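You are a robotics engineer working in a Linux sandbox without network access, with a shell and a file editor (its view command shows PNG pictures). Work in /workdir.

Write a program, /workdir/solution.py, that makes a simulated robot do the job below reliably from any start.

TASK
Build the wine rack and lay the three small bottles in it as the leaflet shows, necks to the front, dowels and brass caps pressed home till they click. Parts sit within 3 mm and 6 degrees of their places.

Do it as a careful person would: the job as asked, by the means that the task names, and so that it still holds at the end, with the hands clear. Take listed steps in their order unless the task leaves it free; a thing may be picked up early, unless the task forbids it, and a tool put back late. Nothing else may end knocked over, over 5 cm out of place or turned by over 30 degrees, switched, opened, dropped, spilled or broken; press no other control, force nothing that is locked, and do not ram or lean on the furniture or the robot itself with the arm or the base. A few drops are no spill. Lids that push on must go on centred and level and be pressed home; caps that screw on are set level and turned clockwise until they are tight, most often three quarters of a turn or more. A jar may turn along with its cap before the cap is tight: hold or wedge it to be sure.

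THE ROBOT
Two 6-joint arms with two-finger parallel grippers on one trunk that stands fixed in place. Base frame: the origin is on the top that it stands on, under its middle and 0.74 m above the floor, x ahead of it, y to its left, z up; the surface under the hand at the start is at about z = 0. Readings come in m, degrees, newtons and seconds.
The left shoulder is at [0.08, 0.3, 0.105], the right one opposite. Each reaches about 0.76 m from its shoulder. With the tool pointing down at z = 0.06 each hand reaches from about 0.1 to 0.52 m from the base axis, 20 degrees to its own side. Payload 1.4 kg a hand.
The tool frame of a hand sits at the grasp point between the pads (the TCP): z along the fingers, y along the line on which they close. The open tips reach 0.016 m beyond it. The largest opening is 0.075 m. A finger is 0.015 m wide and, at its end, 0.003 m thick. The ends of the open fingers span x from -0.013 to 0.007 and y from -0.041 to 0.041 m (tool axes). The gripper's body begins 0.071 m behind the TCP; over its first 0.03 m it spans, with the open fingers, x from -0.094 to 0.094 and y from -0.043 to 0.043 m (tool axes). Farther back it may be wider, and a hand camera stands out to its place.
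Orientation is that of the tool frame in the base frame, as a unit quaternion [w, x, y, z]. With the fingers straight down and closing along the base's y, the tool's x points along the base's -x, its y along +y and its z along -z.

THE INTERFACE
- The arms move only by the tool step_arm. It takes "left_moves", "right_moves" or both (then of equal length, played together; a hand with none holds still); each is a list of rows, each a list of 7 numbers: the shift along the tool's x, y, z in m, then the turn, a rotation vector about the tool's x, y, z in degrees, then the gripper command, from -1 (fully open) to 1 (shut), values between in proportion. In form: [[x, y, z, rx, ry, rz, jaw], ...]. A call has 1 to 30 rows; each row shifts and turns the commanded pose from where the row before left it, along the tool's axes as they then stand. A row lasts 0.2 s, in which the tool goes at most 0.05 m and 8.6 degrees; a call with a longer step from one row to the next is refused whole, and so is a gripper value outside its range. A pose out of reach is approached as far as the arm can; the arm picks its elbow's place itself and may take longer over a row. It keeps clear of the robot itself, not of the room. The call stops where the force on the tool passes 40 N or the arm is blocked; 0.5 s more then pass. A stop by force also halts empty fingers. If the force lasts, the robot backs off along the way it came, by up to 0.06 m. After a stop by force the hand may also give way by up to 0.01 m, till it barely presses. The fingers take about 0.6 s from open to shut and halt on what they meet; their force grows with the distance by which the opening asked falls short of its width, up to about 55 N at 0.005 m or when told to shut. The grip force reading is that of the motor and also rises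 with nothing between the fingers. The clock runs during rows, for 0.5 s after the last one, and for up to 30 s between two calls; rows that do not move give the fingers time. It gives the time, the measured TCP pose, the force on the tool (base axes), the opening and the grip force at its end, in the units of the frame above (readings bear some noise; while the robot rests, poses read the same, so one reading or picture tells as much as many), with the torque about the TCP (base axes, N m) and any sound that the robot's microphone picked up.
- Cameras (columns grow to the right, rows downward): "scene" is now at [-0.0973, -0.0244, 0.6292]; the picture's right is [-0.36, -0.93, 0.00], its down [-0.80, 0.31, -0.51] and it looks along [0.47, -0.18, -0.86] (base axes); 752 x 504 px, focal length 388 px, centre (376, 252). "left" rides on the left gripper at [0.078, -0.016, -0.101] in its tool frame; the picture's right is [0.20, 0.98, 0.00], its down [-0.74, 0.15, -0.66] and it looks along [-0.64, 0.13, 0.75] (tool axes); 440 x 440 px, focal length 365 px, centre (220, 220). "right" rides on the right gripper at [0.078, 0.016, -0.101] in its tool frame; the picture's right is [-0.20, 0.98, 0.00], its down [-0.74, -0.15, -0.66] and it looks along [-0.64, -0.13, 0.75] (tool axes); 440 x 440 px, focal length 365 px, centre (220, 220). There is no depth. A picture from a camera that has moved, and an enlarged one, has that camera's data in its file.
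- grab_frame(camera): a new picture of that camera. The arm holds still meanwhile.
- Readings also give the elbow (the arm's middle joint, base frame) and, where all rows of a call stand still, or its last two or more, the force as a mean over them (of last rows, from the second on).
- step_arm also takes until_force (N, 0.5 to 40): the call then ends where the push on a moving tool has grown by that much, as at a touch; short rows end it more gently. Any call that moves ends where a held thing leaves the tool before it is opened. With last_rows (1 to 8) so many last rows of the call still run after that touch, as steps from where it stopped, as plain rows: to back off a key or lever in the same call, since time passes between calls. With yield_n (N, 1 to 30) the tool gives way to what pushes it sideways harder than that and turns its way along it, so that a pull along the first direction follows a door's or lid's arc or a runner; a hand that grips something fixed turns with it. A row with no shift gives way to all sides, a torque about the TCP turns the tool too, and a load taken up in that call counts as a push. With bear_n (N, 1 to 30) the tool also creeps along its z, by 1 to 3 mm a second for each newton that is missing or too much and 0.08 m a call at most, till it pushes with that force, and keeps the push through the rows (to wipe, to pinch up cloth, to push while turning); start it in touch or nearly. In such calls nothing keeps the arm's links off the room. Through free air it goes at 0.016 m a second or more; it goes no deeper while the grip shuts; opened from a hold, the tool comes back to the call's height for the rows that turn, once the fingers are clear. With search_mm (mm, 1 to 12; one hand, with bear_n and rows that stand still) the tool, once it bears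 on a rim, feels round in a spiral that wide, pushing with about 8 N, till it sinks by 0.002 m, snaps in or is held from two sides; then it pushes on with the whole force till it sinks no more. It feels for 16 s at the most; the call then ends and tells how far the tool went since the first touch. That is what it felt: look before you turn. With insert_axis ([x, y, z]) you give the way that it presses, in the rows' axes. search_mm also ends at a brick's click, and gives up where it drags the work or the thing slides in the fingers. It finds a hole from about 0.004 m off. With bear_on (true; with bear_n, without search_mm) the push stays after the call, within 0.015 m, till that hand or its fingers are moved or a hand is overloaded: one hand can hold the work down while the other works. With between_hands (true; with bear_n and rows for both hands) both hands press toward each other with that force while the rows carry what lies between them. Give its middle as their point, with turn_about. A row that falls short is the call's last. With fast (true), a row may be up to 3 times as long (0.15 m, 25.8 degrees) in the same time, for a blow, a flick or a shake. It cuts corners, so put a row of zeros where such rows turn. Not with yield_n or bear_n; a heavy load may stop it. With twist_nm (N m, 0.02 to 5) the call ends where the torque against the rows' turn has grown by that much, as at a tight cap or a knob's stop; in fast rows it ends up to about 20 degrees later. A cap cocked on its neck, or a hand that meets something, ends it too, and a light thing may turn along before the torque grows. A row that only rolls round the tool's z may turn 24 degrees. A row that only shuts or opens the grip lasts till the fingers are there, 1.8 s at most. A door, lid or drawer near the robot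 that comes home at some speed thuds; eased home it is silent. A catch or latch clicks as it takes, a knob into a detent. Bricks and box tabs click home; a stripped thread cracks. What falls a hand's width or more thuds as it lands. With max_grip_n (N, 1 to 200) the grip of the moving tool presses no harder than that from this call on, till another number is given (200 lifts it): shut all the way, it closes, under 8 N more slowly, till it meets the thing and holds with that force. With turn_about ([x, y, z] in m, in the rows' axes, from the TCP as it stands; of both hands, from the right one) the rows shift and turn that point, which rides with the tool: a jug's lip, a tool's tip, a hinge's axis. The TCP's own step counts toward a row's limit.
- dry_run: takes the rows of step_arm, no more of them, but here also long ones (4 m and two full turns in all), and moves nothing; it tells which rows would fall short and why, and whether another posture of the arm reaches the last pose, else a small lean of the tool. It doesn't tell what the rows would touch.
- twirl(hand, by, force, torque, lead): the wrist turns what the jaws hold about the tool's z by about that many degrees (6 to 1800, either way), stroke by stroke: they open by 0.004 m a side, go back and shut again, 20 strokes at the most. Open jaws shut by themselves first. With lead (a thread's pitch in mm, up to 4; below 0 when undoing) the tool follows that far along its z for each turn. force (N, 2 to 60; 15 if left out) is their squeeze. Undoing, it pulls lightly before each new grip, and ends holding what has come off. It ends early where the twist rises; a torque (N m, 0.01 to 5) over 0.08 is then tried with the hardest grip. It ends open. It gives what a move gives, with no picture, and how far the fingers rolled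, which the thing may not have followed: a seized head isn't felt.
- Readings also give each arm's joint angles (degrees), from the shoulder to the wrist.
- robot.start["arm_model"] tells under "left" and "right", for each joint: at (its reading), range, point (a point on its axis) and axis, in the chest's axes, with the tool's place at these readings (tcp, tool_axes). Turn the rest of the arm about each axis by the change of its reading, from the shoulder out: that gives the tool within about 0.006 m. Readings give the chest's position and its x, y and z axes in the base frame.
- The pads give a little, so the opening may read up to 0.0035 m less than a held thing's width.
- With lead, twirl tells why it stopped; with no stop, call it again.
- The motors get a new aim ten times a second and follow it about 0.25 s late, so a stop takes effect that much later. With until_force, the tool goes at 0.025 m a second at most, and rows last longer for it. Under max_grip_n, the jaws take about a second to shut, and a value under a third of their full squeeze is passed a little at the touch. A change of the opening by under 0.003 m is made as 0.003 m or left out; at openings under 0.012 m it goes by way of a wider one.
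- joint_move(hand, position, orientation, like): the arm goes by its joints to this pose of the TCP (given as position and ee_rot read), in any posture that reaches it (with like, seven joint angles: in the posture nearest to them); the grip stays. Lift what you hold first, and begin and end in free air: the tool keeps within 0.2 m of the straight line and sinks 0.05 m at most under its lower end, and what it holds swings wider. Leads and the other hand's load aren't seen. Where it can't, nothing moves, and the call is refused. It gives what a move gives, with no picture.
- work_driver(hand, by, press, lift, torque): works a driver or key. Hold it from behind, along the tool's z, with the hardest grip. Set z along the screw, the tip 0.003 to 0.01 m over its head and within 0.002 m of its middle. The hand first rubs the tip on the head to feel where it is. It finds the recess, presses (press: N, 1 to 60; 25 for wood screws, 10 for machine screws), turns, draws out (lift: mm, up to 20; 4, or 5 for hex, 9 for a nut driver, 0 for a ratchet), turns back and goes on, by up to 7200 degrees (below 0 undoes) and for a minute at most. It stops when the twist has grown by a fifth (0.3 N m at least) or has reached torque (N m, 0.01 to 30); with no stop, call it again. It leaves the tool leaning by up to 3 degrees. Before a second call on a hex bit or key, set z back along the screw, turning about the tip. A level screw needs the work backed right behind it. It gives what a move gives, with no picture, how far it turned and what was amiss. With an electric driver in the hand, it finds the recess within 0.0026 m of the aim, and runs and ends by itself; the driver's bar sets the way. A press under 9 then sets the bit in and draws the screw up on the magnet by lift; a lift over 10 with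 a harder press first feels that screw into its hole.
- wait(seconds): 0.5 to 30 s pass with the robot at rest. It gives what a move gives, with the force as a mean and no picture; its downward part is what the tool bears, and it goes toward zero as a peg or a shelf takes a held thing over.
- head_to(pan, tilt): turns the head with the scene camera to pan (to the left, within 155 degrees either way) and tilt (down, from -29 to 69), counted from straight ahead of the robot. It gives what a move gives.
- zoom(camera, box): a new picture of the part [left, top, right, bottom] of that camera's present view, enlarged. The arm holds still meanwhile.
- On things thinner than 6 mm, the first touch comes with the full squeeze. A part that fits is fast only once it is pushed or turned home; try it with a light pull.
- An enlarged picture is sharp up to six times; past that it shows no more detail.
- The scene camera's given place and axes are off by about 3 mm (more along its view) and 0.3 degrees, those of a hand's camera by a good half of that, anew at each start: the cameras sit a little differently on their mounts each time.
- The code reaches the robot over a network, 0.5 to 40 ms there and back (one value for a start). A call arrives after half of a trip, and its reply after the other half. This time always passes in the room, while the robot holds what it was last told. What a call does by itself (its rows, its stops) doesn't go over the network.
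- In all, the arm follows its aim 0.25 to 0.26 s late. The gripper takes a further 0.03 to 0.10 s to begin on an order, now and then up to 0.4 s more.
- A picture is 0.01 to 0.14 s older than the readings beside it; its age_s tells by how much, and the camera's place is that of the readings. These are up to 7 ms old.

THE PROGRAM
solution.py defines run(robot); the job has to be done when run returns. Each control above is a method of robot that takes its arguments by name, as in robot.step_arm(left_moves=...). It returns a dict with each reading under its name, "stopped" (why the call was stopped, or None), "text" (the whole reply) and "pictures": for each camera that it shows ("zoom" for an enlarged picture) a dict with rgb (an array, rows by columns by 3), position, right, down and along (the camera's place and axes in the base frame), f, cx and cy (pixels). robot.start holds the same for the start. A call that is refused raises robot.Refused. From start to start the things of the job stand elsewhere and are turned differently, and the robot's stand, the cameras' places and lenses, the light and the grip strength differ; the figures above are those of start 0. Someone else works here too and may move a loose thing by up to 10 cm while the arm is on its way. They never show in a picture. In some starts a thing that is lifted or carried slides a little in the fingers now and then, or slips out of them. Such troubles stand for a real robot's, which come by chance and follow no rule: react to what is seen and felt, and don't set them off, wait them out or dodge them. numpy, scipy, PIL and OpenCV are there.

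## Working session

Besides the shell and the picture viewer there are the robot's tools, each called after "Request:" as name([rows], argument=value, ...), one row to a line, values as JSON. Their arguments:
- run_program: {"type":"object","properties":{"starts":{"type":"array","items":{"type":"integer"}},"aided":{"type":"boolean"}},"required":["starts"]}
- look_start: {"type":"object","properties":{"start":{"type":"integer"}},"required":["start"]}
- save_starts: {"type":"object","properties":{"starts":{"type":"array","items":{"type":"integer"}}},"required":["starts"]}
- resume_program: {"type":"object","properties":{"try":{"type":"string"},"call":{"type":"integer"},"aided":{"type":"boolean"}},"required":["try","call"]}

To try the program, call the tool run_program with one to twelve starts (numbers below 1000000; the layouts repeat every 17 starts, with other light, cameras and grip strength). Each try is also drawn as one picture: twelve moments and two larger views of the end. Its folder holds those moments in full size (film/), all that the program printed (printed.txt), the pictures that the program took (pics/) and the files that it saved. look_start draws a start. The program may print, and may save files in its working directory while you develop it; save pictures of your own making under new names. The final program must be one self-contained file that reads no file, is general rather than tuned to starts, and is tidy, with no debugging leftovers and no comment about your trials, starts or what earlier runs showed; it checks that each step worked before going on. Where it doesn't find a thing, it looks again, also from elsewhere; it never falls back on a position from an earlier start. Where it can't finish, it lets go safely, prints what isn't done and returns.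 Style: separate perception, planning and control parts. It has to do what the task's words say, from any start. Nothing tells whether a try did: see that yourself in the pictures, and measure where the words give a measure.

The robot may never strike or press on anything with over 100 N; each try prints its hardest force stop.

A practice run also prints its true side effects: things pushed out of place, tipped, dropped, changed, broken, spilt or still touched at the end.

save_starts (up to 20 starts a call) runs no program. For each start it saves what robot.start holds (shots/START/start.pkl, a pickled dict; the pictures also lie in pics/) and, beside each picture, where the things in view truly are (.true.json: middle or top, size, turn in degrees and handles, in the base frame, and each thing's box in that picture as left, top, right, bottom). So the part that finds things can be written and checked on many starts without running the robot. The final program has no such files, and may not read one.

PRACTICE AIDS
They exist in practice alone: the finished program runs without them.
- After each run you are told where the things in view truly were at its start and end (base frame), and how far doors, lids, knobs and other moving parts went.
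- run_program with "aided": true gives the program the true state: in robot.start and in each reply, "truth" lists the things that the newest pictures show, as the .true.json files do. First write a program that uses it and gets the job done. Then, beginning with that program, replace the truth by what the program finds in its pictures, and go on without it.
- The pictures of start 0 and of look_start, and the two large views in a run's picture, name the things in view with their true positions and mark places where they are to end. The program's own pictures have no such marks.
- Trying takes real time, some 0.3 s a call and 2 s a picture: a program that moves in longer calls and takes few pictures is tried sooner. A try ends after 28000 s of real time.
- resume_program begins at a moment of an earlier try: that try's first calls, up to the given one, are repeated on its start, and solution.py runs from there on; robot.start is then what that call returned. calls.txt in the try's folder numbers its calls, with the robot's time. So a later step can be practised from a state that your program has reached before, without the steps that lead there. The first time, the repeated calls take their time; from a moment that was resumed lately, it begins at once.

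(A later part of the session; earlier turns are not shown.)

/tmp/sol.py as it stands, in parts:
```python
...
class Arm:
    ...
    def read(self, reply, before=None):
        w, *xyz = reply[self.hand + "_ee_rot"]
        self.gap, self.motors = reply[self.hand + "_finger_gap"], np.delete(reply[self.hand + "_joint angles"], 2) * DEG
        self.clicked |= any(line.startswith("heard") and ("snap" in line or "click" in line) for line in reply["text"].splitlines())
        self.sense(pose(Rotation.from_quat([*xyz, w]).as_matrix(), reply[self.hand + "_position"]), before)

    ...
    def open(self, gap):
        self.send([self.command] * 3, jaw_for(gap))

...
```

View /workdir/runs/033_start514/film.png

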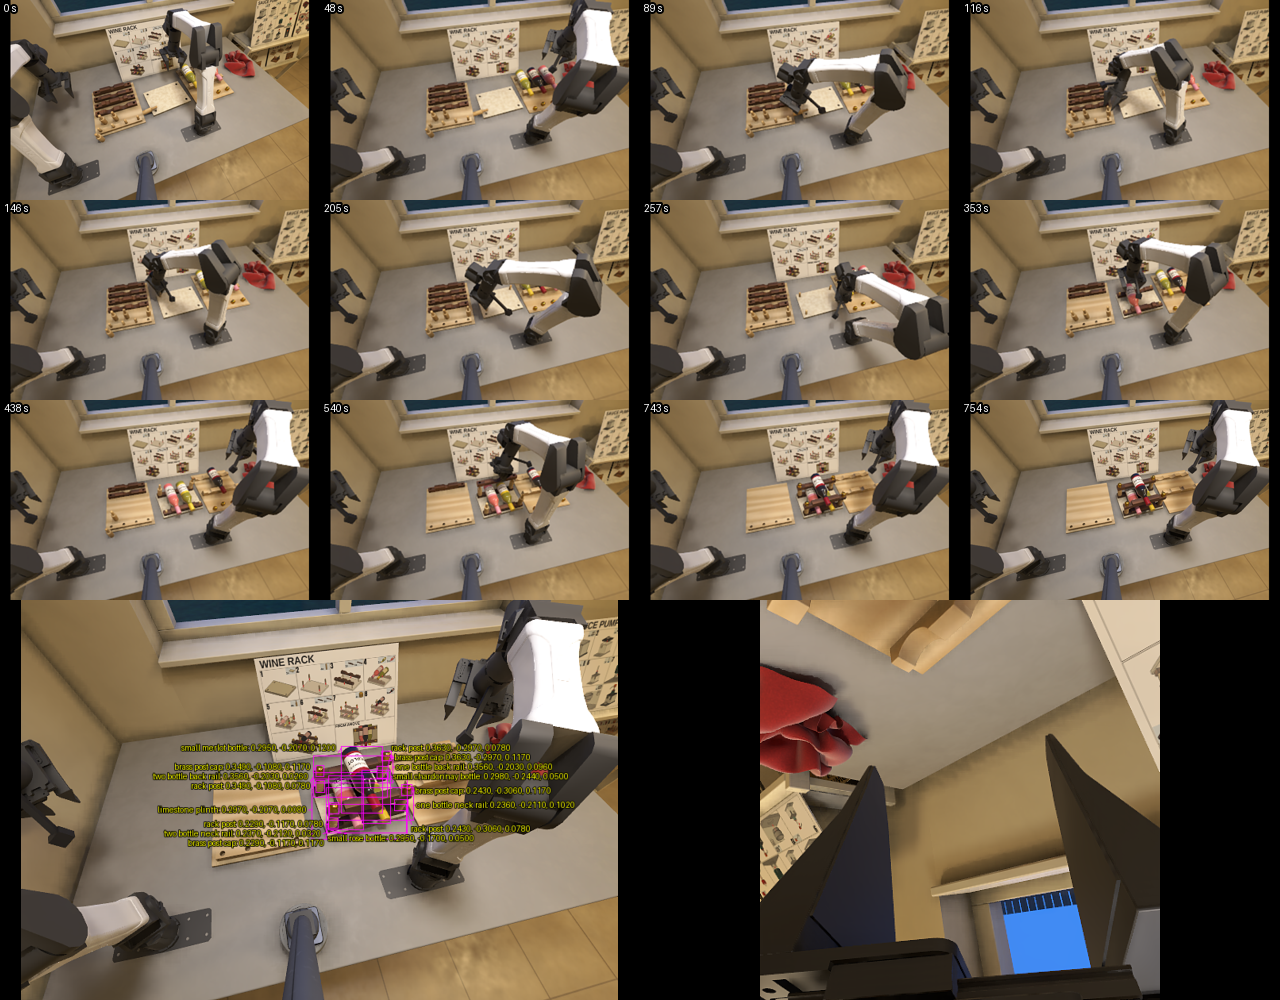

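```bash
cd /workdir; cp -r src src_bak12; cat > dev/wrap.py <<'E'
"""wrap.py: re-wraps lines over 120 columns inside brackets; lists those left for the hand"""
import glob,io,tokenize,ast,sys
W=120
def candidates(src):
    toks=[t for t in tokenize.generate_tokens(io.StringIO(src).readline) if t.type not in (tokenize.NL,tokenize.COMMENT)]
    stack=[];out={};fs=0
    for a,b in zip(toks,toks[1:]):
        if a.type==tokenize.FSTRING_START: fs+=1
        if a.type==tokenize.FSTRING_END: fs-=1
        if fs: continue
        if a.type==tokenize.OP and a.string in '([{': stack.append(a.end[1])
        if a.type==tokenize.OP and a.string in ')]}': stack.pop()
        if stack and a.end[0]==b.start[0] and b.start[1]>a.end[1]:
            k={'for':0,'if':1,'or':1.5,'and':1.6,'else':2.5}.get(b.string,.8 if a.string==',' else 3.5 if b.string in '+-&|' else None)
            if k is not None: out.setdefault(a.end[0],[]).append((len(stack)*2.2+k,a.end[1],b.start[1],stack[-1]))
    return out
for f in sorted(glob.glob('/workdir/src/*.py')):
    src=open(f).read();tree=ast.dump(ast.parse(src));L=src.split('\n');C=candidates(src)
    for i in range(len(L),0,-1):
        l=L[i-1]
        if len(l)<=W: continue
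        ok=[(c[0]-c[1]/200,c) for c in C.get(i,[]) if c[1]<=W and c[3]+len(l)-c[2]<=W and c[1]-c[3]>8 and c[3]<64 and c[0]<6]
        if ok:
            c=min(ok)[1];L[i-1:i]=[l[:c[1]],' '*c[3]+l[c[2]:]]
            if len(sys.argv)>1: print('+',L[i-1].strip()[:60],'//',L[i].strip()[:50])
    new='\n'.join(L);assert ast.dump(ast.parse(new))==tree
    open(f,'w').write(new)
    for i,l in enumerate(L):
        if len(l)>W: print(f[13:15],repr(l)[1:-1])
E
python dev/wrap.py; diff <(cat src_bak12/*.py) <(cat src/*.py) | grep '^>' | cut -c3-
```

```text
20     """A part\'s place in the plinth\'s frame, whose y points to the back, and the places of the pegs that it goes over."""
30     """The shift and roll of all edge points, within span pixels, that lays them best on edges; gives their new pixels."""
40         """Hangs the frame on a parent at the room pose T; cov is that of a twist of the frame axes (default: level at T)."""
40     """Where an arm\'s tool truly is at given angles: joint offsets, sag, a shifted base and a rest that varies with posture."""
50         self.table = np.median(colours[(warmth <= np.median(warmth)) & (colours[:, 0] > np.median(colours[:, 0]) - 0.6)], 0)
50         """How well a sharp view of the same picture shows the sides and the ends of a round part at T, beyond known edges."""
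50         u, v = (((P[:, k] + offsets[:, k:k + 1]) * scale + np.float32(self.view.c[k] + 0.5)).clip(0, size - 1).astype(np.int32)
50             offsets, centre = ((here - here.mean(0)) @ self.back[:3, :3].T).astype(np.float32), self.back @ shift(*here.mean(0))
55         tilt, rise = (0.05, 0.15) if sure else (1.5, 0.7) if flat or part.kind in BOTTLES else (8, 3) if lying else (2.5, 2.5)
55         """Takes it that a part has moved or slid, by as little as will do, if the picture shows so; gives its support."""
55         mean, cov, near = self.belief.mean.copy(), self.belief.cov.copy(), norm(apply(inv(axes) @ part.pose, part.shape.skin)) < 50 * MM
55         """Swings either end of a lying part aside if it fits better so, since its grain and its shadow give false edges."""
60         """How far the hand keeps from where the robot would stop it, or has stopped it, for coming too near to itself."""
60         """The poses at which the arm can hold the part so, each with its cost and the angles there and over it; the best first."""
60         spots = np.array(list(filterfalse(cramped_spot, product(np.arange(0.15, 0.47, 0.015), np.arange(-0.52, 0.42, 0.015)))))
60         """The first move of the best way to one of the goal poses: the holds at its start and end, and whether it is the last."""
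60             angles = self.angles(hand, self.clear_of_all(hand, shift(*point) @ tool_turn(azimuth + swing * DEG, lean * DEG)), 8 * DEG)
60             return hold.cost + 8 * abs(hold.tool[2, 0]) + 30 * abs(hold.grasp.tool[0, 3]) + 3 * np.sum(~np.cumprod(reached, dtype=bool))
60         """Whether the hand and its load keep that high above all things, and that much room from the robot, along a path of angles."""
60         """Legs of angles from start to goal: up, across with the narrower gap, and down with the last; None if there is no free way."""
70         self.bias, self.way, self.stiction = np.zeros(6), np.zeros(6), np.array([0.47, 0.55, 0.55, 0.5, 0.62, 0.7]) * DEG
70         """Takes the joints from a reading of the tool\'s pose; within their play the links stay where they were before."""
70         """By how much the commands must lead the joints for a force through a point of the tool and a torque (room axes)."""
70         return self.bias + droop, self.stiction + 0.12 * np.abs(weight_torques(self.hand, angles) / self.STIFFNESS - droop)
70         """The commands that take the links along a path of angles; a joint that goes a little farther keeps its lead."""
70             moved = (np.abs(self.motors - motors) > 0.5 * DEG) & (np.abs(path[-1] - path[len(path) // 2 - 1]) > 0.3 * DEG)
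70         """Glides to T, and makes up for what is then missing, with less and less claim, unless something holds it back."""
80         """Takes in a picture, in which a load may have slid; it has to show these parts near where they were thought to be."""
80         """Brings the open fingers over a part, looks, and lines them up if room is tight; gives the tool\'s pose for the hold."""
80         """Carries the load to that height above the best of the goal poses, where a look has to show some parts; gives the hold."""
80         """Drags the plinth to a level pose by a rail that is on it, or only to its middle by a dowel, about which it swivels."""
        rim = np.concatenate([line_samples(p, q, 8 * MM)[0]
                              for p, q in zip(self.profile, np.roll(self.profile, -1, 0))])
        lines += [(P[i] - side, P[i] + side, (i, (i - 1) % count))
                  for i in range(count) if normals[i] @ normals[(i - 1) % count] < 0.8]
        self.rings = np.array([[(x0, y0, z), (x1, y0, z), (x1, y1, z), (x0, y1, z)]
                               for z, x0, x1, y0, y1 in sections]) * MM
        top += [(x + radius * np.sin(a), height - depth + radius * (1 - np.cos(a)))
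                for a in np.linspace(half, -half, 9)]
    "dowel": Turned([(0, 0, 0), (4.4, 0, 0.5), (5.9, 1.5, 0), (5.9, 46.5, 0), (4.4, 48, 0.5), (0, 48, 0)],
                    [(5.9, 1, 47)]),
        off = min((apply(T, self.ends[::order]) - apply(self.local, self.ends) for order in orders),
                  key=lambda off: norm(off).sum())
         **{kind: ("bottle board", [shift(135 * MM, y * MM, 43 * MM) @ turn(EY, -np.pi / 2) for y in (-80, 0, 80)])
            for kind in BOTTLES}}
    points = np.array([(60, 300, 64), (80, 300, 105), (80, 300, 369), (325, 300, 429), (325, 300, 355),
                       (325, 300, 319.7)])
    centres = np.array([points[0], points[1:3].mean(0), points[2:4].mean(0), points[4], points[5],
                        apply(T, (-0.035, 0, -0.095))])
        under = cv2.warpAffine(self.rgb, warp, tuple(tile.size), flags=cv2.WARP_INVERSE_MAP,
                               borderMode=cv2.BORDER_REPLICATE)
        spots = np.clip(np.round((turned + 0.5) / cell - 0.5).astype(int) + pad, 0,
                        np.array(maps.shape[:0:-1]) - 2 * pad - 1)
        self.sag = belief.add(np.diag(np.array([0, 0.04, 0.06, 0.25, 0.4, 0]) * DEG) ** 2,
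                              np.array([0, 0.04, 0.07, 0.45, 1.0, 0]) * DEG)
        wide = [i for i in range(count)
                if turn_number == 0 and parts[i] in slide and spans[i] > 12 and len(edges[i][0])]
        return [[turn(EZ, yaw) @ turn(EY, 30 * DEG * (kind == "leaflet"))
                 for yaw in np.arange(-20 * DEG, 20 * DEG, step)]]
        return [[turn(EZ, yaw) @ grounded(shape, turn(EX, roll)) for yaw in np.arange(0, span, step)]
                for roll, span in rolls]
        return np.exp(-0.5 * sum(np.square(np.square(off / (width * self.leniency)))
                                 for off, width in zip(offs, LOOKS[kind][1])))
        old = ((norm(apart) < 2.5) & (abs((apart * near[:, 2:]).sum(-1)) < 1.2)
               & (abs(normal @ near[:, 2:].T) > 0.93)).any(1)
        self.cameras = {hand: Frame(self.belief, self.linkages[hand], np.eye(4), spread([1.2, 1.2, 2], 0.15))
                        for hand in SIDE}
        return sum(weight for kind, spot,
                   weight in self.refuted if kind == part.kind and norm(spot - part.middle) < 12 * MM)
                self.stale |= any(match.support[part] < GONE and match.seen[part] > 25 and part.state == "loose"
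                                  for part in parts)
        if moved.support[part] > max(0.5, stayed.support[part]
                                     + (-0.05 if way > 1.3 * MM and moved.support[part] > 0.65 else 0.12)):
        swung = [about(end, way * MM / shape.reach) @ start for end in apply(start, [shape.low, shape.high])
                 for way in (4, -4)]
        others = [other for other in self.known()
                  if other is not part and ((other.kind in BOARDS) == (part.kind in BOARDS) or not part.upright)]
            trials = [(kind, *trial) for kind in kinds if self.lost(kind)
                      for trial in self.trials(search, view, camera, kind)]
FINGER_BALLS = np.array([(-5, -2, 3, 21), (-2, 7, -30, 20), (-79, 11, -53, 21), (-41, 11, -53, 21),
                         (-3, 11, -53, 21)]) * MM
PALM_BALLS = np.array([(-104, 43, -113, 20), (-58, 43, -113, 20), (-12, 43, -113, 20), (-44, 0, -120, 31),
                       (-44, 0, -166, 31)]) * MM
    rods = [((-10, 0, 0), (-10, 0, 900), 25), ((-4, 0, 0), (-4, 0, 55), 42),
            *(((60, y - 67, 38), (60, y + 67, 38), 41) for y in (300, -300))]
        self.maps = [cv2.dilate(heights, cv2.getStructuringElement(cv2.MORPH_ELLIPSE, (2 * r + 1,) * 2))
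                     for r in self.MARGINS]
            cuts = np.linspace(low[axis], high[axis],
                               int((high - low)[axis] * abs(T[2, axis]) / (4 * MM) * (abs(T[2, axis]) < 0.99)) + 2)
    middle, far = {"top back rail": (34, 74), "top neck rail": (24, 61), "low neck rail": (0, 61),
                   "low back rail": (0, 74)}[kind]
            tool = shift(x * MM, 0,
                         height / 2 * MM) @ turn(EX, -roll * DEG) @ shift(z=-depth) @ tool_turn(0, lean * DEG)
            found.append(Grasp(tool, height if roll % 180 else 24, cost + ((lean - 15) / 25) ** 2,
                               np.inf if cost == 3 else 0))
        return [side_grasp(72, 26, side * 90 + lean, ((lean - 12) / 25) ** 2, 0) for side in (1, -1)
                for lean in (-15, 0, 12, 24, 36, 48)]
    radius, holds = {"dowel": (5.9, [(38, 5.9), (24, 5.9), (10, 5.9)]), "post": (12, [(40, 12), (68, 6), (25, 12)]),
                     "cap": (10.3, [(8, 10.3)])}[kind]
        found.append(Grasp(shift(z=height) @ tool_turn(0, lean * DEG), 2 * radius, 0.3 * (lean / 30) ** 2,
                           ((lean - 15) / 20) ** 2))
        found += [side_grasp(height, radius, lean, 0.5 + 0.3 * rank, 12)
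                  for lean in (-105, -90, -70, -52, -46, -40, 58, 64, 75, 90, 110)]
        rooms = [(rod_distance(X, *rod) - balls[:, 3]).min()
                 for rod in [*fixed_rods(hand), (shoulder, elbow, 35 * MM), shoulder_rod(shoulder)]]
        for slack, margin, cost in ((9, 6, 0), (7, 3, 0.4), (4.5, 3, 1), (4, 1, 2.5),
                                    (2.5, 1, 5)) if width else ((0, 3, 0), (0, 1, 0.5)):
            if self.relief.over(fingers[FINGER_TIPS],
                                margin) > -dip and self.relief.over(fingers[~FINGER_TIPS], 3) > 2 * MM:
            for slack, tightness in takewhile(lambda entry: cost + entry[1] < least,
                                              self.slacks(P @ grasp.tool, grasp.width)):
                room = min(self.own_room(hand, low + k * (high - low), grasp.width + 2 * slack)
                           for k in (-9 * MM / grasp.hover, 0.4, 1))
                best = least([best] + [(cost + step + rest, start, end, False)
                                       for cost, start, end in moves(first, holds, False)])
        tilts = [np.eye(4)] + [turn(rot(EZ, swing * DEG) @ EX, tilt * DEG) for swing in range(0, 360, 15)
                               for tilt in (18, 27, 36, 45)]
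            spot = ((skin @ ahead).min() - 3 * MM
                    - front) * ahead + ((self.part.middle - ends.mean(0)) @ aside + offset) * aside
            grasp = Grasp(inv(self.part.pose) @ shift(*spot[:2], skin[:, 2].min() + 4 * MM - tips[:, 2].min()) @ T, 0,
                          cost)
            return self.relief.over(core + way,
                                    1) > MM and np.abs(self.bench.ground(core + way, self.part) - floor).max() < 3 * MM
                worst, ends = start.cost, (self.hold(start.hand, start.grasp, [shift(*way) @ start.pose])
                                           for way in ways)
                    worst, rest = max(worst, end.cost), min(cost + 10 * np.sqrt(norm(goal - way))
                                                            for goal, cost in goals)
        return min(self.holds(self.part.pose).values(), key=lambda hold: hold.cost + hold.grasp.cost + hold.grasp.risk,
                   default=None)
                if self.relief.over(apply(T, np.r_[skin, hand_skin(hand, angles)]),
                                    margin) < height or self.own_room(hand, angles, gap) < room:
        across, room = np.cross(T[:3, 3] - (0.06, 0.3 * SIDE[hand], T[2, 3]),
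                                EZ), min(self.own_room(hand, angles, gap), 0)
            for i, j in sorted(product(range(len(ups)), range(len(downs))),
                               key=lambda pair: sum(pair) + 0.1 * np.ptp(pair)):
                    if min(map(joint_room, across[1:-1]),
                           default=1) > 0 and self.free(hand, [ups[i], *across], gap, load, *limits):
        self.clicked |= any(line.startswith("heard") and ("snap" in line or "click" in line)
                            for line in reply["text"].splitlines())
            fine = np.concatenate([np.linspace(a, b, 4, endpoint=False)
                                   for a, b in zip(corners, corners[1:])] + [corners[-1:]])
        rows = max(norm(step[:3]), 0.15 * norm(step[3:]),
                   0.35 * np.abs(self.reach(T) - self.angles)[:3].max()) / (0.2 * speed)
        self.follow([*np.linspace(self.angles, touch + extra, 4)[1:], *np.linspace(touch + extra, deep + extra, 4)],
                    free=False)
        starts = [np.linspace(a, max(b - step, a), -((a - b) // step)).astype(int)
                  for a, b, step in zip(low, high, size)]
            clear = max(apply(part.pose, part.shape.skin)[:, 2].max() + 6 * MM - apply(part.pose @ local, tips)[0, 2],
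                        10 * MM)
                support, top = (place.pegs[0].part,
                                place.pegs[0].part.shape.length) if place.pegs else (self.bench.plinth, 16 * MM)
        return [part for part in self.bench.known(*kinds)
                if part.state == "loose" and part.kind not in ["plinth", *FIXTURES]]
        return "is not square" if aside > (2.2 if place.local[2, 3] < 20 * MM
                                           or place.kind in BOTTLES else 4) * MM else None
        return [place for place in chain(*self.bench.steps)
                if place.part and place.part.state == "fitted" and (not kinds or place.kind in kinds)]
            for part in sorted(self.loose(place.kind),
                               key=lambda part: (not part.upright, norm(part.middle - home[:3, 3]))):
```

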